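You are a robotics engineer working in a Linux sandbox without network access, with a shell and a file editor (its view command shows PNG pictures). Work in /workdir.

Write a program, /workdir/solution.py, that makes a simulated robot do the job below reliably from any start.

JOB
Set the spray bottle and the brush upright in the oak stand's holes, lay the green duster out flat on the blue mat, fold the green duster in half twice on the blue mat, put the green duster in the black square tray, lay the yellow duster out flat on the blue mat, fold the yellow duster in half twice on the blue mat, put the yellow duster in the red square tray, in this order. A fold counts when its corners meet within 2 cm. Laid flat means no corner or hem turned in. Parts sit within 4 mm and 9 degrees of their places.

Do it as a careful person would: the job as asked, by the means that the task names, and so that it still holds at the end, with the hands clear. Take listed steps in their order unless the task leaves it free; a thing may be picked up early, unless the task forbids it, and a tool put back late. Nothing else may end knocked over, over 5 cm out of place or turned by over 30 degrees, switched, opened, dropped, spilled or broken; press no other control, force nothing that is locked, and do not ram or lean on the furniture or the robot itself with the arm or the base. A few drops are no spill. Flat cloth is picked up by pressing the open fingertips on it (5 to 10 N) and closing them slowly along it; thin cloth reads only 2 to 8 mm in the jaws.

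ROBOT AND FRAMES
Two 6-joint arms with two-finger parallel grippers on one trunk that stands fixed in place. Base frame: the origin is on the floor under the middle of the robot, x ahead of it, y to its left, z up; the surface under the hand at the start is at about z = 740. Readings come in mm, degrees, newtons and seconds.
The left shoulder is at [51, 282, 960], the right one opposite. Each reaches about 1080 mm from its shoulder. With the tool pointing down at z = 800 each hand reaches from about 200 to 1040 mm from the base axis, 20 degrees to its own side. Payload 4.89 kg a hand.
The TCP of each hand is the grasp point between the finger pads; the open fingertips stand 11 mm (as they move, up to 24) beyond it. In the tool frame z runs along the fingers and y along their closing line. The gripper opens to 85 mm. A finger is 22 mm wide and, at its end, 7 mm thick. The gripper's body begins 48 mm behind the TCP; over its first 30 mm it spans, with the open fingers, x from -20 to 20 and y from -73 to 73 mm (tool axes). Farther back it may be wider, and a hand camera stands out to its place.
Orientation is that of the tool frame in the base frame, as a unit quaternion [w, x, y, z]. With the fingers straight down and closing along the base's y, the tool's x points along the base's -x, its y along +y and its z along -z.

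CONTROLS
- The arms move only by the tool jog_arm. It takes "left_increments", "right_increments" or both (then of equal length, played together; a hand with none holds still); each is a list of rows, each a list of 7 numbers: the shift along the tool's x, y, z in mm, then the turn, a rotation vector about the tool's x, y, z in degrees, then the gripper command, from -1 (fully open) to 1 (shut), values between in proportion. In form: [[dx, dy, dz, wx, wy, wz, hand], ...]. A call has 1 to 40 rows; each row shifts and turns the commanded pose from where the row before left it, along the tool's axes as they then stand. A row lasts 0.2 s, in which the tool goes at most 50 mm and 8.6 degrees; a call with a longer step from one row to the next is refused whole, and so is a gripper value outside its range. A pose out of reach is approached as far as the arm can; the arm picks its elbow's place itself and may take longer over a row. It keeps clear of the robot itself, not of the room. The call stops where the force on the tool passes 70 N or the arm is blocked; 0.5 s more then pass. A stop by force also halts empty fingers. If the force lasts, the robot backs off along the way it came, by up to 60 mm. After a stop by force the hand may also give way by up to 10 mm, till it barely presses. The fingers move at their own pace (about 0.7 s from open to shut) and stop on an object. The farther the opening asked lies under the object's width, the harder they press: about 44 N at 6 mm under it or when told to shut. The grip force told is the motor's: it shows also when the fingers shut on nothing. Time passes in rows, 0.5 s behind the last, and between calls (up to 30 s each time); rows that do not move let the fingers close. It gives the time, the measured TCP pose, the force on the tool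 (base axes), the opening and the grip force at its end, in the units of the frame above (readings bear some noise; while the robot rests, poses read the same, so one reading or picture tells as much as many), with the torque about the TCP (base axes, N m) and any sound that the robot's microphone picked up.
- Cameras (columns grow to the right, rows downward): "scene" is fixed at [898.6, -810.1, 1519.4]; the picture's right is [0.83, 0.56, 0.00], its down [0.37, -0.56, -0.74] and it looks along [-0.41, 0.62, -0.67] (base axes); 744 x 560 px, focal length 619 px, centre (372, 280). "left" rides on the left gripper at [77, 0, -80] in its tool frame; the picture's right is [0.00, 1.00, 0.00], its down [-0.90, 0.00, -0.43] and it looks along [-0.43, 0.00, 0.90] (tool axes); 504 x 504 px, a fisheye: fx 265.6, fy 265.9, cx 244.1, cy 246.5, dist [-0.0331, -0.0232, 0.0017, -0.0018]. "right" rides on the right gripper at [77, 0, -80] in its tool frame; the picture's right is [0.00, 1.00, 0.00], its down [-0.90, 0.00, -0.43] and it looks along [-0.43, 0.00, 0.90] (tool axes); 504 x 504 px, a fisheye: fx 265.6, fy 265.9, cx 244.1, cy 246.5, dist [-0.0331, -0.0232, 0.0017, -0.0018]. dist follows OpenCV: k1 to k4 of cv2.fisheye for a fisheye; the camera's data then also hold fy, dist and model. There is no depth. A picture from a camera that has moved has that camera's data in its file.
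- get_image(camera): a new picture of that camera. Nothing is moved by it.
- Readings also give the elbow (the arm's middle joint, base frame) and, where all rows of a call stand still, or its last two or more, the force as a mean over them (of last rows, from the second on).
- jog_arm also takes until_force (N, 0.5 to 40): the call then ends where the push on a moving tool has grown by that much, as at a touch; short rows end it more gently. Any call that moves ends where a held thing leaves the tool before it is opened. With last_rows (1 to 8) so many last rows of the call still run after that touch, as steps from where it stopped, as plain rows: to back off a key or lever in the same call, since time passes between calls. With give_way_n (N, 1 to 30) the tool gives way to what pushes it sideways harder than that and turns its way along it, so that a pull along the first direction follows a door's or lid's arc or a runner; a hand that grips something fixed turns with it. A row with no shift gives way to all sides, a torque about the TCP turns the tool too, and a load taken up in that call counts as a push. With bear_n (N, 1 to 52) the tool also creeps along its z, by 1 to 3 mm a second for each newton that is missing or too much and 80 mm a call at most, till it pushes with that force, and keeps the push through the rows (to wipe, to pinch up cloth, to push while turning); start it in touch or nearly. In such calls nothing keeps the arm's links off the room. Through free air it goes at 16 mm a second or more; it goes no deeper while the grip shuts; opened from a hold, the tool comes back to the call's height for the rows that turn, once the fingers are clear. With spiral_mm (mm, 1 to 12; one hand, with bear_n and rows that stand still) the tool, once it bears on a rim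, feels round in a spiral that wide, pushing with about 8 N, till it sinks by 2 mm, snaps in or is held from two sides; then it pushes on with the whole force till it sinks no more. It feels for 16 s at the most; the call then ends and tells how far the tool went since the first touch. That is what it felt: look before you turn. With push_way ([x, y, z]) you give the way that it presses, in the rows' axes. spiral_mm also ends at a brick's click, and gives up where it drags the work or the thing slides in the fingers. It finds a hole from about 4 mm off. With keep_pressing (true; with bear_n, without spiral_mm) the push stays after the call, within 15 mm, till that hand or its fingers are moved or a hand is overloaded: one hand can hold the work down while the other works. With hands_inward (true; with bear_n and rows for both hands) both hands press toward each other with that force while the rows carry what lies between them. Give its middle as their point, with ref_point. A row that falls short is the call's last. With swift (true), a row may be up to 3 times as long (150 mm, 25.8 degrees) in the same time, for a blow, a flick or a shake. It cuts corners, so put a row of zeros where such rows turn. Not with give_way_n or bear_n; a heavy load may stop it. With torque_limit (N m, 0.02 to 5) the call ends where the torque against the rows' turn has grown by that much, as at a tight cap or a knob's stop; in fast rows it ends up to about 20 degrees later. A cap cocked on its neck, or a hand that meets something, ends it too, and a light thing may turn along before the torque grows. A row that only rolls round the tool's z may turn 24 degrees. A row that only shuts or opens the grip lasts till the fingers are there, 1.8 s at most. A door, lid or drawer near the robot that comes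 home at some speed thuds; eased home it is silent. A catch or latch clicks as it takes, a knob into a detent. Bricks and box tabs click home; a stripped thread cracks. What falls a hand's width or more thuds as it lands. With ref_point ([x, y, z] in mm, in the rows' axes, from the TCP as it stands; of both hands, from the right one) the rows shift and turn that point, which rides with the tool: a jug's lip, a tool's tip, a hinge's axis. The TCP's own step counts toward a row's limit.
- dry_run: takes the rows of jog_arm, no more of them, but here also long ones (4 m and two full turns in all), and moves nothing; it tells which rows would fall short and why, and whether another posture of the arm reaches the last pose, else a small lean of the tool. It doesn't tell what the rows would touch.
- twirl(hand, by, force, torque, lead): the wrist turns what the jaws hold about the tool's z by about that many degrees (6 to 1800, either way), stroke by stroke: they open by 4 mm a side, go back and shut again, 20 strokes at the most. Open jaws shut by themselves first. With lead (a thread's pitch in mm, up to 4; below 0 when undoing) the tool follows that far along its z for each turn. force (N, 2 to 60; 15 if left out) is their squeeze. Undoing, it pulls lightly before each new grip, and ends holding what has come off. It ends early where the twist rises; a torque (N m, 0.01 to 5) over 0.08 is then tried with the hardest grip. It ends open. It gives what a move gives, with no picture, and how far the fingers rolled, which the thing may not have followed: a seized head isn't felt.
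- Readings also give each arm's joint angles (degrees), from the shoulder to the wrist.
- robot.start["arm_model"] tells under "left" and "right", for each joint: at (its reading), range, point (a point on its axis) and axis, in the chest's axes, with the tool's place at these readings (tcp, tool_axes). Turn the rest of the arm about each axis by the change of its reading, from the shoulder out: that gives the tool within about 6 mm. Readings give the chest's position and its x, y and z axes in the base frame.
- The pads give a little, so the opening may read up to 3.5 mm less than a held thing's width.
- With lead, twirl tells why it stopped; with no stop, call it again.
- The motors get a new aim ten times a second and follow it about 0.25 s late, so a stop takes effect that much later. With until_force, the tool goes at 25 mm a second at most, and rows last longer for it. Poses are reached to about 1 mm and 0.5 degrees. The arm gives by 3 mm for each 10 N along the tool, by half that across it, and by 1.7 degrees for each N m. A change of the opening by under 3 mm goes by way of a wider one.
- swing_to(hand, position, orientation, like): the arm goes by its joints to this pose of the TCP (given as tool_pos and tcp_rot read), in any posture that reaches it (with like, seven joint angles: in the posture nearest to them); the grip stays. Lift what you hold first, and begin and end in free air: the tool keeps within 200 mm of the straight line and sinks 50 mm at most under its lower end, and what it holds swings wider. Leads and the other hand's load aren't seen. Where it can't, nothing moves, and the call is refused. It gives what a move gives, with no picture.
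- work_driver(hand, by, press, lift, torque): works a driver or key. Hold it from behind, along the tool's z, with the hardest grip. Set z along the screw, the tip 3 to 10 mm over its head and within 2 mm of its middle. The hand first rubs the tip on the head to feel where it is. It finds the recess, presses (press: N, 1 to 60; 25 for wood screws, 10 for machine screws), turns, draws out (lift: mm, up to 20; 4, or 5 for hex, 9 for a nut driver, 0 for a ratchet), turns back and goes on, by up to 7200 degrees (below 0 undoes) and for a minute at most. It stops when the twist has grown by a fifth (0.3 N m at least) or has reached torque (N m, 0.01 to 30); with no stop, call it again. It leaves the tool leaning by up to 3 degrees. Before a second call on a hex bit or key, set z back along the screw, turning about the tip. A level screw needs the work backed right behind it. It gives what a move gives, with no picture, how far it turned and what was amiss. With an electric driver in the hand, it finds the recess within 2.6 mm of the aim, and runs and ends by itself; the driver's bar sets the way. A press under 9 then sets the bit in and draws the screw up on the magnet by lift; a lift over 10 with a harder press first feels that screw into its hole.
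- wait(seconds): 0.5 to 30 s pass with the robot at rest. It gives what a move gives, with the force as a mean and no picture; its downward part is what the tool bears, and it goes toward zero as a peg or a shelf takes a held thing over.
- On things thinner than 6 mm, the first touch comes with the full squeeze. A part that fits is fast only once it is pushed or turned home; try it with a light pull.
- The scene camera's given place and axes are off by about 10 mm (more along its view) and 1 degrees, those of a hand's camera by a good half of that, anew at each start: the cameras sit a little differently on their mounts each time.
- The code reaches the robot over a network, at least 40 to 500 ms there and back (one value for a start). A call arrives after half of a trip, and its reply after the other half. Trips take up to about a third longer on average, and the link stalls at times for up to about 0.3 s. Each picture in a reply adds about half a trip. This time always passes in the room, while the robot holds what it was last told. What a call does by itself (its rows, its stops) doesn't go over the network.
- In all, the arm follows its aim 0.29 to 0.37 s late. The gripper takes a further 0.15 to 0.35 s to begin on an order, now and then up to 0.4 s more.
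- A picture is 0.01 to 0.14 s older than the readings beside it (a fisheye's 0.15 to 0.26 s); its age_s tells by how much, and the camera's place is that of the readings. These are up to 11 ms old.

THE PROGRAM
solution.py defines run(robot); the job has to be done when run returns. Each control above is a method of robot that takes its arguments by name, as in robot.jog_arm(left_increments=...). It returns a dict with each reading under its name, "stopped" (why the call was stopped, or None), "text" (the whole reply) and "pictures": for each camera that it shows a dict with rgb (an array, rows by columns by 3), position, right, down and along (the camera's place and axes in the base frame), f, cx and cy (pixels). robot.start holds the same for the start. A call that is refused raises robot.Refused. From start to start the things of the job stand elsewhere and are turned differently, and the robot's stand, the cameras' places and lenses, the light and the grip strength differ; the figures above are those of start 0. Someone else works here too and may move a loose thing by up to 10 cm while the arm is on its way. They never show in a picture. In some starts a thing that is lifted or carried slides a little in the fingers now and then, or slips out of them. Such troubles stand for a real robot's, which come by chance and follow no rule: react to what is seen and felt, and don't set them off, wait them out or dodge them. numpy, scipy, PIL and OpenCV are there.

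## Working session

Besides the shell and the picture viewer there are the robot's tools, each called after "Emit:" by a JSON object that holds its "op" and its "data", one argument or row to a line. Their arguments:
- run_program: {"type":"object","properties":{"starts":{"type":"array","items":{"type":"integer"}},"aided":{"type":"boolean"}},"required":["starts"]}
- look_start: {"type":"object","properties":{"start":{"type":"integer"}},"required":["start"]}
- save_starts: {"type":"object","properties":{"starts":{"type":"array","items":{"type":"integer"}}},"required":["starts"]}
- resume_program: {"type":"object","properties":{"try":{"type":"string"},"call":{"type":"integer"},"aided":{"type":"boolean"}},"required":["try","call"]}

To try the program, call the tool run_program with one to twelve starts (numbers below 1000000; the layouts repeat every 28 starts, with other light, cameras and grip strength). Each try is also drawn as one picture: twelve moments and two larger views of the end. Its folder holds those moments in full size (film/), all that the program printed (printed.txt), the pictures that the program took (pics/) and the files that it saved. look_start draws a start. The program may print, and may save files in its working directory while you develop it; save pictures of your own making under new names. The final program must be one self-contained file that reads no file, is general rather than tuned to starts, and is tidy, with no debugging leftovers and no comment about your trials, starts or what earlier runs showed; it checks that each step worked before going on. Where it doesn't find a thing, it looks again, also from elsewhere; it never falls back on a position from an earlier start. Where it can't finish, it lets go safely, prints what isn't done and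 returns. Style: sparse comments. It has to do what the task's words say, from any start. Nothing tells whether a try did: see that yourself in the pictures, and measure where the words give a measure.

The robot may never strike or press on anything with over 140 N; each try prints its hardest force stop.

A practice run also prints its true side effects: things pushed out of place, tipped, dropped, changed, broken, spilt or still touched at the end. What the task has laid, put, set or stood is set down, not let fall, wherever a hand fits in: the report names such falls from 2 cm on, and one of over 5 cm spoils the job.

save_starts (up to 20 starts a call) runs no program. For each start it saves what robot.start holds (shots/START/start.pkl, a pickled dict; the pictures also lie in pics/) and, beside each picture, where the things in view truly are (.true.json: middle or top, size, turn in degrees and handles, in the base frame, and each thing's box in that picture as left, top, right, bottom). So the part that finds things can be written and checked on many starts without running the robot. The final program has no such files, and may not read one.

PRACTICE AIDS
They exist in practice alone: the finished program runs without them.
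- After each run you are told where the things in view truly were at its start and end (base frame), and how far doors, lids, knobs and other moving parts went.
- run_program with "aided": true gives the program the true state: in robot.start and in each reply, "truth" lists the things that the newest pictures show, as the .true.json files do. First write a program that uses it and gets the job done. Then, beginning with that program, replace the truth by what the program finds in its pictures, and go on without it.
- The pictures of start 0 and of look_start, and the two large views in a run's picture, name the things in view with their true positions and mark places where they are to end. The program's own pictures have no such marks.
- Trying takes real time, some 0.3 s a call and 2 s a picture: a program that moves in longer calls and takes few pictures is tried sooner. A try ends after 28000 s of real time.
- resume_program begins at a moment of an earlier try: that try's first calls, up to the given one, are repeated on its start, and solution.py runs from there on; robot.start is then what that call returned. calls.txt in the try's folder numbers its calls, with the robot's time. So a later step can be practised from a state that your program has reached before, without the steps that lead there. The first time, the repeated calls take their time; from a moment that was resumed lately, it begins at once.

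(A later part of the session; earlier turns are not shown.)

View /workdir/v/m.png

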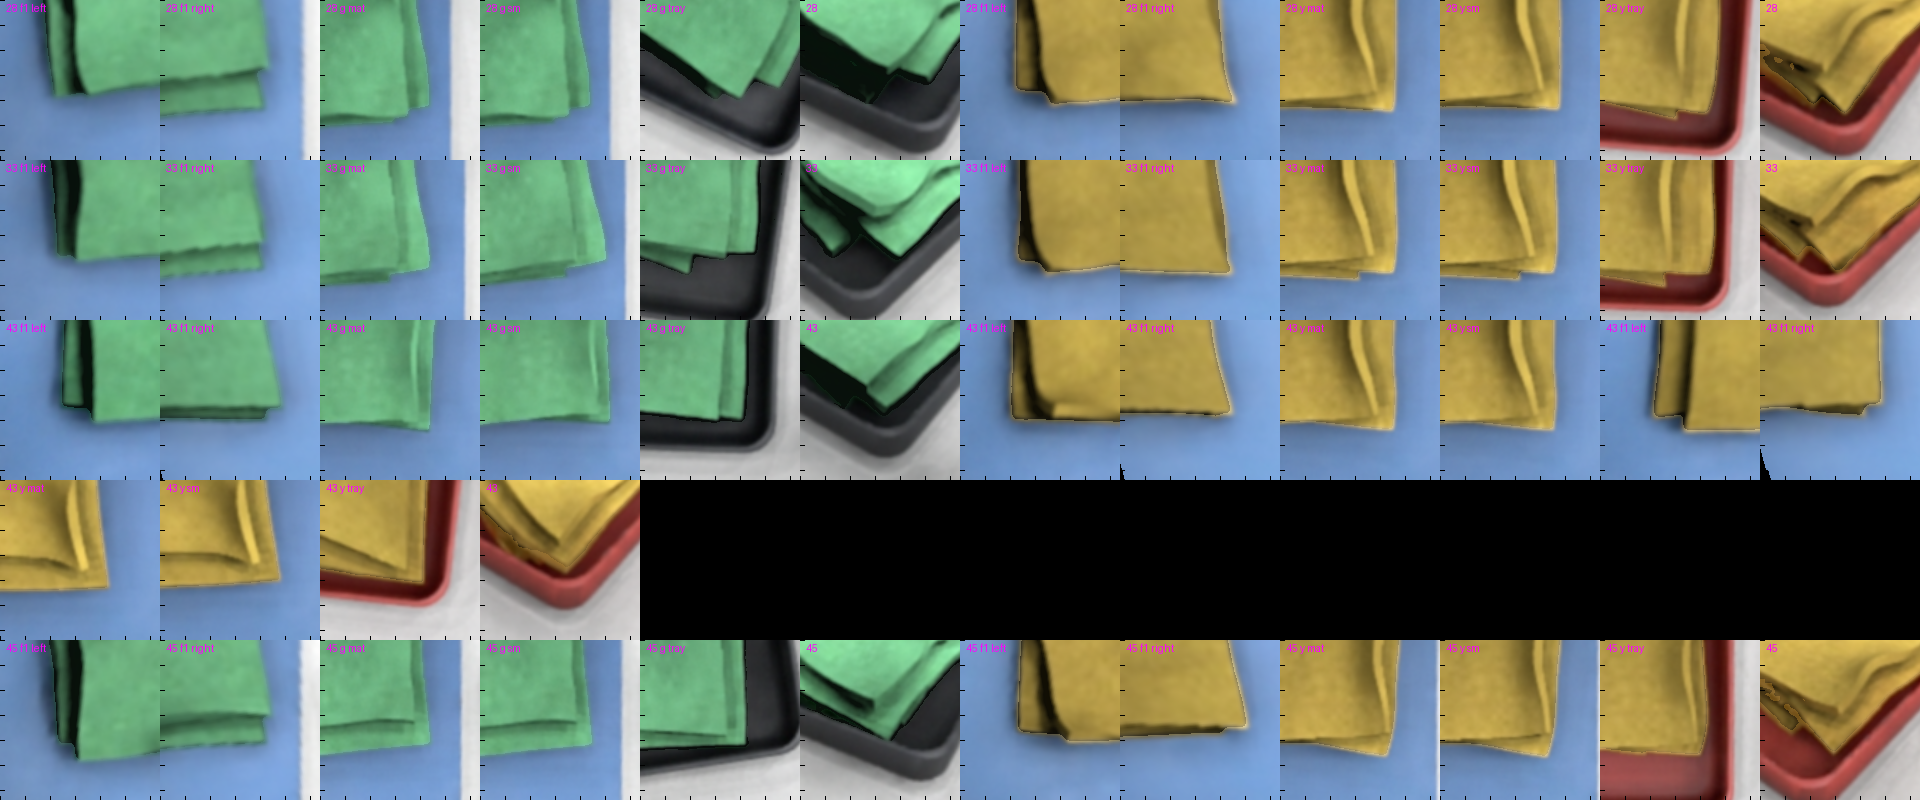

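```bash
cd /workdir/dev; ls; cat mk.sh; cat par.py; wc -l p*.py dbg.py m_*.py; cat p1_base.py
```

```text
cal.pkl
cam.py
cl.sh
colstat.py
cor.py
dbg.py
e1.py
e2.py
e3.py
e4.py
e5.py
e6.py
e7.py
f2v.py
held.py
lat.npy
lat.py
lay.py
lg.sh
m_all.py
m_cloth.py
m_f1.py
m_f2.py
m_it.py
m_items.py
m_loop.py
m_sp.py
m_x.py
m_x1.py
mk.sh
mont.py
o2.py
obl.py
old2_p5.py
old3_p5.py
old4_p5.py
old5_p4.py
old5_p5.py
old_p4.py
old_p5.py
p1_base.py
p2_vision.py
p3_motion.py
p4_items.py
p5_cloth.py
p6_run.py
par.py
raw.py
seq.py
sheets.py
shots.py
t_br.py
t_br2.py
t_br3.py
t_br4.py
t_cal.py
t_edge.py
t_f2.py
t_find.py
t_flat.py
t_in.py
t_ortho.py
t_raw.py
t_route.py
t_st.py
top.py
tr2.py
xlib.py
cd /workdir/dev; cat p1_base.py par.py p2_vision.py p3_motion.py p4_items.py p5_cloth.py p6_run.py dbg.py $1 > ../solution.py; python3 -c "exec(open(\"../solution.py\").read())"; date

P = dict(w=36, d=26, w1=30, d1=19.5, in1=19, short1=19, skew1=2, bias=9, arc1=102.5, tilt1=30, rise1=7, gap=30, span1=130.5, gain1=1.0, tol1=2,
         in2=50, w2=39, d2=28, t2=10, f2=9, least2=4, short2=2.5, pull2=2, z2=770, arc2=94.5, tilt2=48, rise2=0, span2=140.5, gain2=0.6, tol2=3,
         k1=1.5, slant=7, twist=0.6, k2=1.2, low2=0, from_end=45, back3=-11,
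         s_from=70, s_in=25, s_n=1.5, s_by=20,
         lay3=((88, 0, 875, 40), (85, 0, 845, 40), (48, -10, 805, 40), (10, -20, 784, 38), (-3, -14, 768, 36), (0, 2, 752, 35)))

  106 p1_base.py
  319 p2_vision.py
  105 p3_motion.py
  303 p4_items.py
  482 p5_cloth.py
   34 p6_run.py
    7 par.py
   77 dbg.py
    2 m_all.py
   39 m_cloth.py
   36 m_f1.py
   17 m_f2.py
    2 m_it.py
   13 m_items.py
   21 m_loop.py
   14 m_sp.py
    2 m_x.py
   26 m_x1.py
 1605 total
"""Seats the spray bottle and the brush, then lays out, folds and stows both dusters."""
from functools import lru_cache

import cv2
import numpy as np
from scipy.optimize import least_squares
from scipy.spatial.transform import Rotation

TABLE, MAT, HOLE_FLOOR, TRAY_RIM, STAND_TOP = 740.0, 742.0, 748.0, 760.0, 772.0
ITEMS = {  # sizes are radii; "hole" is the hole's place along the stand
    "spray bottle": dict(colour="teal", height=100.0, top=99.0, crown=9.0, body=16.0, grip=66.0, hole=24.0, bore=17.3),
    "brush": dict(colour="brown", height=81.0, top=78.0, crown=14.0, body=14.5, grip=57.0, hole=-28.0, bore=13.3),
}
TRAYS = {"green": "black", "yellow": "red"}
HANDS = ("left", "right")
SIDE = {"left": 1, "right": -1}
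LENS = np.array([77.0, 0.0, -80.0])
PARK = {"left": np.array([430.0, 400.0, 1000.0]), "right": np.array([400.0, -520.0, 1000.0])}
STRETCH = 798.0
WALL = 600.0  # the side wall, from the mat's middle
UP = np.array([0.0, 0.0, 1.0])


class Unfinished(Exception):
    pass


# ---------------------------------------------------------------- geometry

def unit(v):
    v = np.asarray(v, float)
    return v / (np.linalg.norm(v) + 1e-12)


def dist(a, b):
    return float(np.linalg.norm(np.subtract(a, b)))


def heading(v):
    return float(np.degrees(np.arctan2(v[1], v[0])))


def toward(a):
    return np.array([np.cos(np.radians(a)), np.sin(np.radians(a))])


def perp(v):
    return np.array([-v[1], v[0]])


def wrap(a, period=360):
    return (a + period / 2) % period - period / 2


def at(xy, z):
    return np.array([xy[0], xy[1], z], float)


def turn(v):
    return Rotation.from_rotvec(np.asarray(v, float), degrees=True).as_matrix()


def rotvec(R):
    return Rotation.from_matrix(R).as_rotvec(degrees=True)


def down(yaw=0.0):
    return turn([0, 0, yaw]) @ np.diag([-1.0, 1.0, -1.0])


def lean(R, way, angle):
    """Tilts the fingers toward a level direction."""
    return turn(np.array([way[1], -way[0], 0.0]) * angle) @ R


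def tip(width):
    """How far the fingertips stand beyond the TCP."""
    return float(np.interp(width, [0, 20, 35, 50, 70, 85], [24, 23.7, 22.5, 20.3, 16, 11]))


@lru_cache
def gripper_parts(width, margin=0):
    """Points over the pads, links, body, camera and rear box, in the tool's frame."""
    def block(x, y, z):
        axes = [np.linspace(min(a) - margin, max(a) + margin, 4) for a in (x, y, z)]
        return np.stack(np.meshgrid(*axes), -1).reshape(-1, 3)

    w, end = width / 2, tip(width)
    parts = [block((-11, 11), (s * w, s * (w + 12)), (end - 38, end)) for s in (1, -1)]
    parts += [block((-18, 18), (s * w, s * (w + 28)), (-48, end - 38)) for s in (1, -1)]
    return parts + [block((-20, 20), (-73, 73), (-78, -48)), block((55, 100), (-22, 22), (-110, -70)),
                    block((-75, 40), (-40, 40), (-130, -85))]


def posture(hand, p, R):
    """The arm's stretch (817 is straight) and the place of its first wrist joint."""
    s = SIDE[hand]
    base = np.array([60.0, 420.0 * s, 960.0])
    centre = p - 242 * R[:, 2]
    d = centre - base
    a = np.arctan2(d[1], d[0]) + s * np.arcsin(min(1.0, 133.5 / np.hypot(d[0], d[1])))
    ahead, across = np.array([np.cos(a), np.sin(a), 0]), np.array([-np.sin(a), np.cos(a), 0])
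    wrist = centre - 100 * unit(np.cross(R[:, 2], across)) + s * 127 * across
    return float(np.hypot((wrist - base) @ ahead, wrist[2] - base[2])), wrist
```

```bash
cd /workdir/dev; cat p5_cloth.py
```

```text
# ------------------------------------------------------------------ dusters

OVERHANG = 36.0
VIEWS = {1: (750, 240), 2: (758, 195, "right")}  # by folds: the cloth's level, the lens over it, the hand


def jaws(hand, along):
    """Fingers down and closing along that line, the camera on the hand's outer or near side."""
    liked = -45 * SIDE[hand]
    return down(liked + wrap(heading(along) - 90 - liked, 180))


def by_tips(t, R, width=0.0):
    """The TCP's place when the fingertips' lowest edge is at t."""
    return t - R[:, 2] * tip(width) + UP * 11 * abs(R[2, 0])


def reaching(hand, t, R, width=None, rows=1):
    """A waypoint for the fingertips, leaning outward where the arm is too short."""
    for a in range(0, 46, 2):
        Q = lean(R, unit(t[:2] - [60, 420 * SIDE[hand]]), a)
        if posture(hand, by_tips(t, Q), Q)[0] < STRETCH:
            break
    return way(by_tips(t, Q), Q, width, rows)


def slanted(t, yaw, tilt, width, rows=1):
    """A waypoint for a hand that slants along a heading, its lower fingertip at t."""
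    R = lean(down(yaw + 90), toward(yaw), tilt)
    across, gap = R[:, 1] * np.sign(R[2, 1]), max(width, 8)
    return way(t + across * gap / 2 - R[:, 2] * tip(gap), R, width, rows)


class Duster:
    """Lays out, folds and stows one duster."""

    def __init__(self, arms, bench, colour):
        self.arms, self.bench, self.colour, self.tray = arms, bench, colour, TRAYS[colour]
        self.place = bench.mat + [0, 330]
        self.taken = {}
        self.doubted = np.zeros(2)
        self.chance = np.random.default_rng(0)

    def leaning(self, hand, R, tips):
        """The least lean about the closing line that gets the fingertips to those places, and what is still amiss."""
        def strain(p, Q):
            stretch, wrist = posture(hand, p, Q)
            wall = self.bench.mat[1] + WALL
            return max(stretch - STRETCH - 6, wrist[1] + 90 - wall, (p + Q @ LENS)[1] + 55 - wall, 0.0)

        options = [lean(R, unit(R[:2, 0]), a) for a in sorted(range(-35, 36, 5), key=abs)]
        strains = [max(strain(by_tips(t, Q), Q) for t in tips) for Q in options]
        return options[int(np.argmin(strains))], min(strains)

    def tips(self, hand):
        p, R = self.arms.pose(hand)
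        return p - by_tips(np.zeros(3), R)

    def see(self, z=745.0, height=265.0, hand=None):
        arms, mat = self.arms, self.bench.mat
        tries = [(None, 0), (None, 0), (None, 70), (None, 140), (mat + [0, 250], 170), (None, 70), (mat - [0, 300], 170), (None, 70)]
        for where, extra in tries:
            x, y = self.place if where is None else where
            y = min(y, mat[1] + WALL - 230)
            eye = hand or ("left" if y > mat[1] - 180 else "right")
            for pitch in range(0, 41, 4):
                lens = at([x - (height + extra) * np.tan(np.radians(pitch + 7)), y], z + height + extra)
                R = lean(down(), toward(0), pitch)
                if posture(eye, lens - R @ LENS, R)[0] < STRETCH:
                    break
            arms.park(*set(HANDS) - {eye})
            arms.rise([eye], 860)
            sheet = find_sheet(arms.look_from(eye, lens, 0, pitch, 85), self.colour, [x, y], 420, z)
            if sheet:
                centred, self.place = dist(sheet.middle, self.place) < 70, sheet.middle
                if sheet.whole and (centred or extra) and where is None:
                    return sheet
        raise Unfinished(f"the {self.colour} duster was not found")

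    def was_moved(self, sheet, view, p, z):
        """A close view may differ by the cloth's height alone, so each place is doubted only once."""
        if dist(sheet.middle, self.doubted) < 6 or not sheet.has_left(view, self.colour, p, z):
            return False
        log('MOVED')  #D
        self.doubted = sheet.middle
        return True

    def scoop(self, sheet, edges, width=P['w'], depth=P['d'], z=746.0, tilt=0.0, force=7, least=2.0):
        """Pinches up hems, each given by a point and the way into the cloth. The inner finger stays put."""
        arms, high, low = self.arms, {}, {}
        arms.park(*set(HANDS) - set(edges))
        for h, (p, d) in edges.items():
            c = p + d * (depth - width / 2)
            R, _ = self.leaning(h, lean(jaws(h, d), d, tilt), [at(c, z + 45), at(c, z), at(p + d * depth, z)])
            over = by_tips(at(c, z + 60), R, width)
            high[h] = [way(at((over + arms.aim[h][0]) / 2, max(arms.aim[h][0][2] - 30, over[2] + 30)), R, width),
                       way(over), way(rows=2)]
            low[h] = by_tips(at(c, z + 12), R, width)
        arms.move(high)
        for h, (p, d) in edges.items():
            view = arms.look(h)
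            if self.was_moved(sheet, view, p - d * 15, z):
                return False
            close = find_sheet(view, self.colour, p, 110, z)
            shift = np.clip((close.hem(p, d)[0] - sheet.hem(p, d)[0]) @ d, -5, 5) if close else 0
            log('HEM', h, round(shift, 1))  #D
            low[h] += at(d * shift, 0)
        arms.move({h: [way(p, rows=4), way()] for h, p in low.items()})
        arms.settle(low)
        arms.move({h: [way(rows=8)] for h in edges}, bear_n=force)
        arms.move({h: [way(arms.aim[h][0] + at(d * (width / 2 - 2), 0), width=0, rows=6), way(rows=3)]
                   for h, (_, d) in edges.items()}, bear_n=force)
        self.taken = {h: (self.tips(h), arms.aim[h][1], -d) for h, (_, d) in edges.items()}
        log('PINCH', [arms.width(h) for h in edges])  #D
        if min(arms.width(h) for h in edges) < least:
            self.release({h: -d for h, (_, d) in edges.items()})
            return False
        return True

    def release(self, ways, gap=14.0, lift=70.0):
        """Opens by one finger only, the one that lies in the given direction, then lifts clear."""
        plans = {}
        for h, d in ways.items():
            t, R, width = self.tips(h) + at(d * gap / 2, 0), self.arms.aim[h][1], self.arms.width(h) + gap
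            plans[h] = [reaching(h, t + at(d * on, up), R, width, rows) for on, up, rows in ((0, 0, 4), (6, 25, 3), (6, lift, 3))]
            plans[h].append(way(plans[h][-1][0] + UP * 30, width=85, rows=4))
        self.arms.move(plans)
        self.taken = {}

    def recover(self):
        """After a stopped move, whichever hand still has the duster lays it down."""
        arms = self.arms
        holding = [h for h in HANDS if arms.aim[h][2] + 1 < arms.width(h) < 30 and arms.aim[h][2] < 9][:1]
        for h in set(HANDS) - set(holding):
            arms.go(h, width=max(arms.width(h), 30), rows=3)
            arms.park(h)
        for h in holding:
            if h in self.taken:
                (t, R, outward), now = self.taken[h], self.tips(h)
                top = at((t + now) / 2, max(now[2], t[2] + min(dist(t, now) / 2, 100)))
                arms.move({h: [reaching(h, top, R), reaching(h, t + UP * 8, R)]}, step=20)
                self.release({h: outward})
            else:
                self.trail(h)

    # laying out

    def can_pinch(self, p):
        """Tells whether the fingers find level ground and room there."""
        bench = self.bench
        rims = [abs(d) if colour == self.tray else d for colour, d in bench.off_trays(p).items()]
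        return p[0] > bench.front + 24 and min(rims + [60]) > 32 and (not bench.stand or dist(p, bench.stand[0]) > 120)

    def ends(self, sheet, right, left, inward):
        along = unit(left - right)
        return {"left": sheet.hem(left - along * 22, inward), "right": sheet.hem(right + along * 22, inward)}

    def out_of_reach(self, edges):
        return max(self.leaning(h, jaws(h, d), [at(p, 790), at(p + d * 26, 746)])[1] for h, (p, d) in edges.items()) > 0

    def long_side(self, sheet):
        """Two pinches on a straight side of the outline, best one between two square corners."""
        corners, found = sheet.polygon(), []
        steps = np.roll(corners, -1, 0) - corners
        skew = [abs(wrap(heading(b) - heading(a) - 90)) for a, b in zip(np.roll(steps, 1, 0), steps)]
        for i, (p, step) in enumerate(zip(corners, steps)):
            length, along = np.linalg.norm(step), unit(step)
            if length < 185 or abs(along[1]) < 0.72:
                continue
            for slide in {0, max(length - 260, 0)}:
                right, left = sorted((p + along * slide, p + along * min(slide + 260, length)), key=lambda q: q[1])
                edges = self.ends(sheet, right, left, perp(along))
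                if all(self.can_pinch(q + d * 8) for q, d in edges.values()) and not self.out_of_reach(edges):
                    flaw = abs(length - 255) / 2 + skew[i] + skew[(i + 1) % len(skew)] + self.chance.normal(0, 20)
                    found.append((flaw, edges))
        return min(found, key=lambda f: f[0])[1] if found else None

    def draw_near(self, sheet):
        """The left hand draws the duster by its near hem to where both hands reach it."""
        mat, (right, left) = self.bench.mat, sheet.near
        hem, inward = (right + left) / 2, -perp(unit(left - right))
        if not self.scoop(sheet, {"left": sheet.hem(hem, inward)}):
            return
        start, R, _ = self.taken.pop("left")
        goal = np.array([mat[0] - 165, hem[1] - min(0.3 * (hem[0] - mat[0] + 190), max(hem[1] - mat[1] - 290, 0))])
        marks = [start + at(-inward * 20, 15), at(goal + [25, 0], 765), at(goal, 753)]
        self.place = goal + [110, 0]
        self.arms.move({"left": [way(by_tips(t, Q), Q) for t, Q in zip(marks, (R, down(-90), down(-90)))]}, step=20)
        self.release({"left": toward(180)})

    def spread(self, sheet, edges, farther=0.0):
        """Lifts the duster by two corners till it hangs, and lays it away from the robot onto the mat."""
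        arms, mat = self.arms, self.bench.mat
        if not self.scoop(sheet, edges):
            return
        t, R = ({h: self.taken[h][i] for h in HANDS} for i in (0, 1))
        half, edge = dist(t["left"], t["right"]) / 2 - 1, mat[0] - self.bench.half[0]
        hem = np.array([np.clip(600, edge + 14, edge + 45), mat[1] - np.clip(mat[1] / 4, -18, 18)])
        sway = unit(hem - (t["left"] + t["right"])[:2] / 2)[1]

        def over_mat(h, dx, z):
            return reaching(h, at(hem + [dx + farther * (dx + 75) / 300, SIDE[h] * half], z), down(-90 * SIDE[h]))

        arms.move({h: [way(by_tips(t[h] + [2, -SIDE[h], 40], R[h]), rows=4)] for h in HANDS})
        self.taken, self.place = {}, hem + [125 + farther / 2, 0]
        arms.move({h: [way(by_tips(t[h] + [30, sway * dy - SIDE[h], dz], R[h])) for dy, dz in ((60, 150), (140, 250))]
                   + [over_mat(h, -75, 990), way(rows=4)] for h in HANDS}, step=25)
        arms.move({h: [over_mat(h, dx, z) for dx, z in ((-55, 964), (10, 941), (125, 848), (193, 780), (224, 754))]
                   + [way(rows=2)] for h in HANDS}, step=15)
        self.release({h: toward(0) for h in HANDS})

    def trail(self, hand):
        """Lets the duster hang from one hand and trails it slantwise across the mat."""
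        arms, d = self.arms, toward(56 * SIDE[hand])
        start = self.bench.mat + [70 - self.bench.half[0], -140 * SIDE[hand]]
        R, t = jaws(hand, d), self.tips(hand)
        self.taken, self.place = {}, start + d * 180
        arms.move({hand: [reaching(hand, at(t, max(t[2], 900)), arms.aim[hand][1]), reaching(hand, at((t[:2] + start) / 2, 1080), R),
                          reaching(hand, at(start - d * 40, 1110), R), way(rows=5)]}, step=30)
        marks = ((-30, 1070), (40, 1020), (200, 870), (300, 780), (335, 756))
        arms.move({hand: [reaching(hand, at(start + d * s, z), R) for s, z in marks] + [way(rows=2)]}, step=20)
        self.release({hand: d})

    def shake_out(self, sheet):
        """Takes the duster up by one of its points, or else by its middle."""
        spots = [(dist(p, sheet.centre), p, sheet.inward(p)) for p in sheet.polygon()]
        spots += [(-100, (p + sheet.centre * k) / (1 + k), unit(sheet.centre - p)) for p in sheet.rim[::40] for k in (0, 1, 9)]
        spots = [(worth + self.chance.normal(0, 30), p, d) for worth, p, d in spots if self.can_pinch(p + d * 10)]
        if not spots:
            raise Unfinished(f"the {self.colour} duster lies where it cannot be pinched")
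        _, p, d = max(spots, key=lambda s: s[0])
        hand = min(HANDS, key=lambda h: posture(h, at(p, 770), down())[0])
        if self.scoop(sheet, {hand: (p, d)}, 40, 30, 750, force=8):
            self.trail(hand)

    def is_flat(self, sheet):
        return sheet.sides.min() > 246 and sheet.dent < 12.5 and sheet.blunt < 25 and sheet.area > 63500

    def is_placed(self, sheet):
        offsets = sheet.corners - self.bench.mat
        return (box_distance(offsets, *self.bench.half).max() < -3 and abs(sheet.yaw) < 10
                and sheet.corners[:, 0].max() < max(925, self.bench.mat[0] + 80))

    def lay_flat(self):
        spreads, widest = 0, 0
        for _ in range(P.get("tries", 30)):
            sheet = self.see()
            note("sheet", self.colour, sheet)  #D
            flat = self.is_flat(sheet)
            if flat and self.is_placed(sheet) and (-10 < sheet.shear < 2 or spreads > 2):
                return sheet
            spreads, widest = (0 if sheet.area > widest + 4000 else spreads + 1), max(widest, sheet.area)
            right, left = sheet.near
            edges = self.ends(sheet, right, left, -perp(unit(left - right)))
            usual = (232 < dist(right, left) < 275 and sheet.area > 41000 and abs(unit(left - right)[1]) > 0.72
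                     and all(self.can_pinch(p + d * 8) for p, d in edges.values()))
            edges = edges if usual else self.long_side(sheet)
            try:
                if not edges or spreads > (7 if flat else 3 if usual else 1):
                    spreads, widest = 0, 0
                    self.shake_out(sheet)
                elif self.out_of_reach(edges):
                    self.draw_near(sheet)
                else:
                    self.spread(sheet, edges, 0 if usual else 80)
            except Blocked as e:
                log('BLOCKED', e)  #D
                self.recover()
        raise Unfinished(f"the {self.colour} duster does not lie flat")

    # folding

    def crease(self, hand, corner, onward, outward):
        """How far the lower hem has slid beside a hand that holds the upper one, and the crease's distance from it."""
        chart = Chart(self.arms.look(hand), corner - onward * 60, 130, 746)
        rim = np.vstack([np.zeros((0, 2))] + chart.shapes(tidy(chart.mask(self.colour), 2, 4)))
        ahead, inside = (rim - corner) @ onward, (corner - rim) @ outward
        hem, back = ahead[(inside < 22) & (abs(ahead) < 40)], ahead[(abs(inside - 20) < 8) & (ahead < -85)]
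        if not (len(hem) and len(back)):
            return 0.0, np.inf
        return np.percentile(hem, 95), np.percentile(hem, 95) - np.median(back[back < back.min() + 7])

    def carry_over(self, folds, onward, height, span, gain, tol, tilt, rise, shorten, least):
        """Carries the pinched hems over, anew till the crease is in the middle; each hand has an end, a corner and a side."""
        arms = self.arms

        def reached(h, t, R):
            for a in range(0, 46, 2):
                Q = lean(R, unit(t[:2] - [60, 420 * SIDE[h]]), a)
                if posture(h, by_tips(t, Q), Q)[0] < STRETCH + 4:
                    break
            return by_tips(t, Q), Q

        def arc(h, angles):
            start, R, _ = self.taken[h]
            end = folds[h][0] + at(onward * (slid[h] - shorten * extra - SIDE[h] * twist) - perp(onward) * twist, 0)
            start = start + at(onward * slid[h], 0)
            return [way(*reached(h, start + (end - start) * (1 - np.cos(a)) / 2 + UP * (height - extra) * np.sin(a),
                                 R @ turn(rotvec(R.T @ jaws(h, onward)) * min(1, a / 2)))) for a in np.radians(angles)]

        slid, extra, twist, first = dict.fromkeys(folds, 0.0), 0.0, 0.0, 12
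        for attempt in range(5):
            arms.move({h: arc(h, np.arange(first, 181, 12)) + [way(rows=2)] for h in folds})
            slides, lengths = zip(*[self.crease(h, corner, onward, outward) for h, (_, corner, outward) in folds.items()])
            miss, slant = span - np.mean(lengths), lengths[-1] - lengths[0]
            log('CREASE', f'e{extra:.1f}t{twist:.0f}', np.round(slides).astype(int), np.round(span - np.array(lengths), 1))  #D
            lost = not (abs(miss) < 13 and abs(slant) < 18)
            lost = lost or P.get('loop')  #D
            miss = max(miss, least - extra)
            if not lost and abs(miss) < tol + attempt * 0.7 and abs(slant - 2) < P['slant'] + attempt * 0.7:
                break
            if lost or attempt == 4:
                arms.move({h: arc(h, np.arange(168, 0, -12)) + arc(h, [4]) for h in folds})
                self.release({h: -onward for h in folds})
                return
            arms.move({h: arc(h, np.arange(168, 59, -12)) for h in folds})
            slid, extra, first = dict(zip(folds, slides)), extra + miss * gain / (1 + attempt / 2), 60
            twist += P['twist'] * (slant - np.clip(slant, -3, 7))
        plans, gap = {}, P['gap']
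        for h in folds:
            end = self.tips(h) + UP * rise
            for a in np.arange(tilt, -1, -2.0):
                R = lean(jaws(h, onward), -onward, a)
                if posture(h, by_tips(end, R), R)[0] < STRETCH + 4:
                    break
            t = end + at(onward * gap / 2, gap * np.sin(np.radians(a)) / 2 + 3)
            plans[h] = [way(*reached(h, end, R), rows=4)] + [way(*reached(h, t + at(onward * on, up), R), arms.width(h) + gap, rows)
                                                             for on, up, rows in ((0, 0, 5), (15, 25, 3), (15, 70, 2))] + [way(width=70, rows=3)]
        arms.move(plans)
        if len(folds) == 2: both(arms, 'out2')  #D
        self.taken = {}

    def fold_first(self, sheet):
        c = sheet.corners
        far, near = unit(c[2] - c[1]), unit(c[3] - c[0])
        edges = {"left": sheet.hem(c[2] - far * P['in1'], perp(far)), "right": sheet.hem(c[1] + far * P['in1'], perp(far))}
        if not self.scoop(sheet, edges, P['w1'], P['d1']):
            return
        half = dist(self.tips("left"), self.tips("right")) / 2
        middle = (c[0] + c[3]) / 2 - near * min(P['bias'], P['bias'] + 1 - sheet.shear)
        short = {h: P['short1'] + SIDE[h] * P['skew1'] + (self.tips(h)[:2] - c[1]) @ perp(far) for h in HANDS}
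        folds = {h: (at(middle + near * SIDE[h] * half - perp(near) * short[h], 762), corner, near * SIDE[h])
                 for h, corner in zip(HANDS, (c[3], c[0]))}
        self.carry_over(folds, perp(near), P['arc1'], P['span1'], P['gain1'], P['tol1'], P['tilt1'], P['rise1'], P['k1'], -5)
        self.place = (c[0] + c[3]) / 2 - perp(near) * 62

    def fold_second(self, sheet):
        c = sheet.corners
        along = unit(c[1] - c[2])
        edges = {"left": sheet.hem(c[3] + perp(along) * P['in2'], along)}
        if not self.scoop(sheet, edges, P['w2'], P['d2'], 750, P['t2'], P['f2'], P['least2']):
            return
        t = self.tips("left")[:2]
        end = t + along * (2 * (sheet.centre - t) @ along - P['short2']) - perp(along) * P['pull2']
        self.carry_over({"left": (at(end, P['z2']), c[0], -perp(along))}, along, P['arc2'], P['span2'], P['gain2'], P['tol2'], P['tilt2'], P['rise2'], P['k2'], P['low2'])
        self.place = sheet.centre + along * 62

    def smooth(self, sheet):
        """Strokes the top layer toward its corner."""
        arms, c = self.arms, sheet.corners
        along = unit(c[1] - c[2])
        start, R = c[3] + along * P['s_from'] + perp(along) * P['s_in'], down(heading(along) + 90)
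        arms.rise(["right"], 860)
        arms.move({"right": [way(by_tips(at(start, z), R), R, 0) for z in (830, 772)] + [way(rows=2)]})
        arms.move({"right": [way(rows=6)]}, bear_n=P['s_n'])
        arms.move({"right": [way(arms.aim["right"][0] + at(along * P['s_by'], 0), rows=8), way(rows=2)]}, bear_n=P['s_n'])
        arms.go("right", arms.aim["right"][0] + UP * 40, rows=5)

    # stowing

    def find_tray(self):
        bench = self.bench
        bench.trays[self.tray] = None
        for _ in bench.survey():
            if bench.trays[self.tray]:
                near = bench.trays[self.tray][0]
                view = self.arms.look_from("right", at(near - [25, 0], 1000))
                bench.trays[self.tray] = find_tray(view, self.tray, near, 220, bench.front)
            if bench.trays[self.tray]:
                return
        raise Unfinished(f"the {self.tray} tray was not found")

    def push_out(self, sheet, by):
        """Pushes the packet from behind, toward the table's front edge."""
        arms, R, y = self.arms, down(), sheet.centre[1]
        start, end = sheet.rim[:, 0].max() + 22, sheet.corners[1:3, 0].mean() + 11 - by

        def fingers(x, z):
            return way(by_tips(at([x, y], z), R, 80), R, 80)

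        arms.move({"right": [fingers(start, 860), fingers(start, 815), way(rows=2)]})
        if self.was_moved(sheet, arms.look("right"), sheet.corners[1], 758):
            return
        arms.move({"right": [fingers(start, 772), way(rows=2)]})
        if not arms.move({"right": [fingers(start, MAT + 4)]}, step=5, until_force=5):
            arms.move({"right": [fingers(start, MAT + 4), fingers(end, MAT + 4), fingers(end + 12, MAT + 8)]}, step=8)
            self.place = sheet.centre - [by, 0]

    def clamp(self, held):
        """Grips all four hems from above and below, where they stand out over the table's edge."""
        arms = self.arms

        def path(*marks):
            return {"right": [slanted(at(held + [dx, 0], z), 0, 45, width, rows) for dx, z, width, rows in marks]}

        arms.move(path((-50, 850, 85, 1), (-50, 716, 85, 5), (-3, 718, 85, 5), (-1, 738, 45, 4), (0, 744, 14, 5), (0, 744, 0, 5)))
        log('PINCH', [arms.width("right")])  #D
        if arms.width("right") > 6:
            return True
        arms.move(path((-3, 730, 60, 4), (-50, 716, 85, 4)))
        return False

    def stow(self, sheet):
        """Takes the packet by its hems at the table's edge and trails it into the tray, folded edge first."""
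        arms, front, tray = self.arms, self.bench.front, self.bench.trays[self.tray]
        depth, back = sheet.sides[::2].mean(), sheet.corners[1:3, 0].mean()
        if back - depth > front - OVERHANG + 7:
            return self.push_out(sheet, back - depth - front + OVERHANG + 3)
        held = np.array([front - 12, sheet.corners[0][1] + P['from_end']])
        if not self.clamp(held):
            return
        if P.get('film'): arms.look('right'); log('LAY')  #D
        middle = np.array([back - depth / 2, sheet.centre[1]]) - held
        plan = [slanted(at(held + [dx, 0], z), 0, 45, 0) for dx, z in ((6, 775), (35, 825), (80, 875))]
        for last in (False, False, True):
            inward = toward(tray[1])
            goal = tray[0] - inward * (middle[0] + P['back3']) - perp(inward) * middle[1]
            path = [slanted(at(goal + inward * d + perp(inward) * s, z), tray[1], tilt, 0) for d, s, z, tilt in P['lay3']]
            arms.move({"right": plan + path[:1] + [way(rows=2)]}, step=15)
            seen, plan = find_tray(arms.look("right"), self.tray, tray[0], 260, front, self.colour), []
            log('TRAY', tray, seen)  #D
            if last or not seen or not 8 < dist(seen[0], tray[0]) < 125:
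                break
            tray = seen
        self.place, self.bench.trays[self.tray] = tray[0], tray
        for w in path[1:] if P.get('film') else []: arms.move({"right": [w, way(rows=1)]}, step=15); arms.look('right'); log('LAY')  #D
        arms.move({"right": path[1 + 4 * P.get('film', 0):] + [way(rows=2)]}, step=15)
        marks = ((0, 752, 35, 4), (-20, 765, 35, 4), (-30, 802, 35, 3), (-30, 862, 85, 4))
        arms.move({"right": [slanted(at(goal + inward * d, z), tray[1], 35, width, rows) for d, z, width, rows in marks]})

    # the whole course

    def is_folded(self, sheet, folds):
        """A layer whose corner misses by much makes the outline that much longer."""
        ends, edges = sheet.sides[::2], sheet.sides[1::2]
        if folds == 1:
            return 110 < ends.min() and ends.max() < 140 and edges.min() > 242 and 31000 < sheet.area < 35500 and abs(sheet.yaw) < 30
        offset = sheet.centre - self.bench.mat
        return 105 < sheet.sides.min() and sheet.sides.max() < 150 and 15000 < sheet.area < 19800 and -150 < offset[1] and abs(sheet.yaw) < 25

    def is_stowed(self, sheet):
        tray = self.bench.trays.get(self.tray)
        return tray and box_distance(local(sheet.rim, *tray), 85, 85).max() < 6 and 15000 < sheet.area < 22000

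    def finish(self):
        """Looks after every step, and goes on from the state that the duster is really in."""
        folds, sheet = 0, None
        for _ in range(20):
            try:
                if folds == 0:
                    self.fold_first(self.lay_flat())
                elif folds == 1:
                    self.fold_second(sheet)
                else:
                    self.stow(sheet)
            except Blocked as e:
                log('BLOCKED', e)  #D
                self.recover()
            was = folds  #D
            if folds == 1:
                self.find_tray()
            for folds in {0: (1, 0), 1: (2, 1, 0), 2: (2, 0)}[folds]:
                if folds:
                    sheet = self.see(*VIEWS[folds])
                    note('stow' if self.is_stowed(sheet) else 'pushed' if was == 2 else f'fold{folds}', self.colour, sheet)  #D
                    if folds == 2 and P.get('oblique') and (was == 1 and self.is_folded(sheet, 2) or self.is_stowed(sheet)): above(self.arms, sheet.corners[0], self.colour[0] + (' tray' if was == 2 else ' mat'), sheet.yaw, was == 2)  #D
                    if was == 1 and folds == 2 and P.get('s_n') and self.is_folded(sheet, 2): c0 = sheet.corners[0]; self.smooth(sheet); sheet = self.see(*VIEWS[2]); note('smoothed', self.colour, sheet); above(self.arms, c0, self.colour[0] + ' sm', 0, 0)  #D
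                    if folds == 2 and self.is_stowed(sheet):
                        return
                    if self.is_folded(sheet, folds):
                        break
        raise Unfinished(f"the {self.colour} duster did not get folded and stowed")
```

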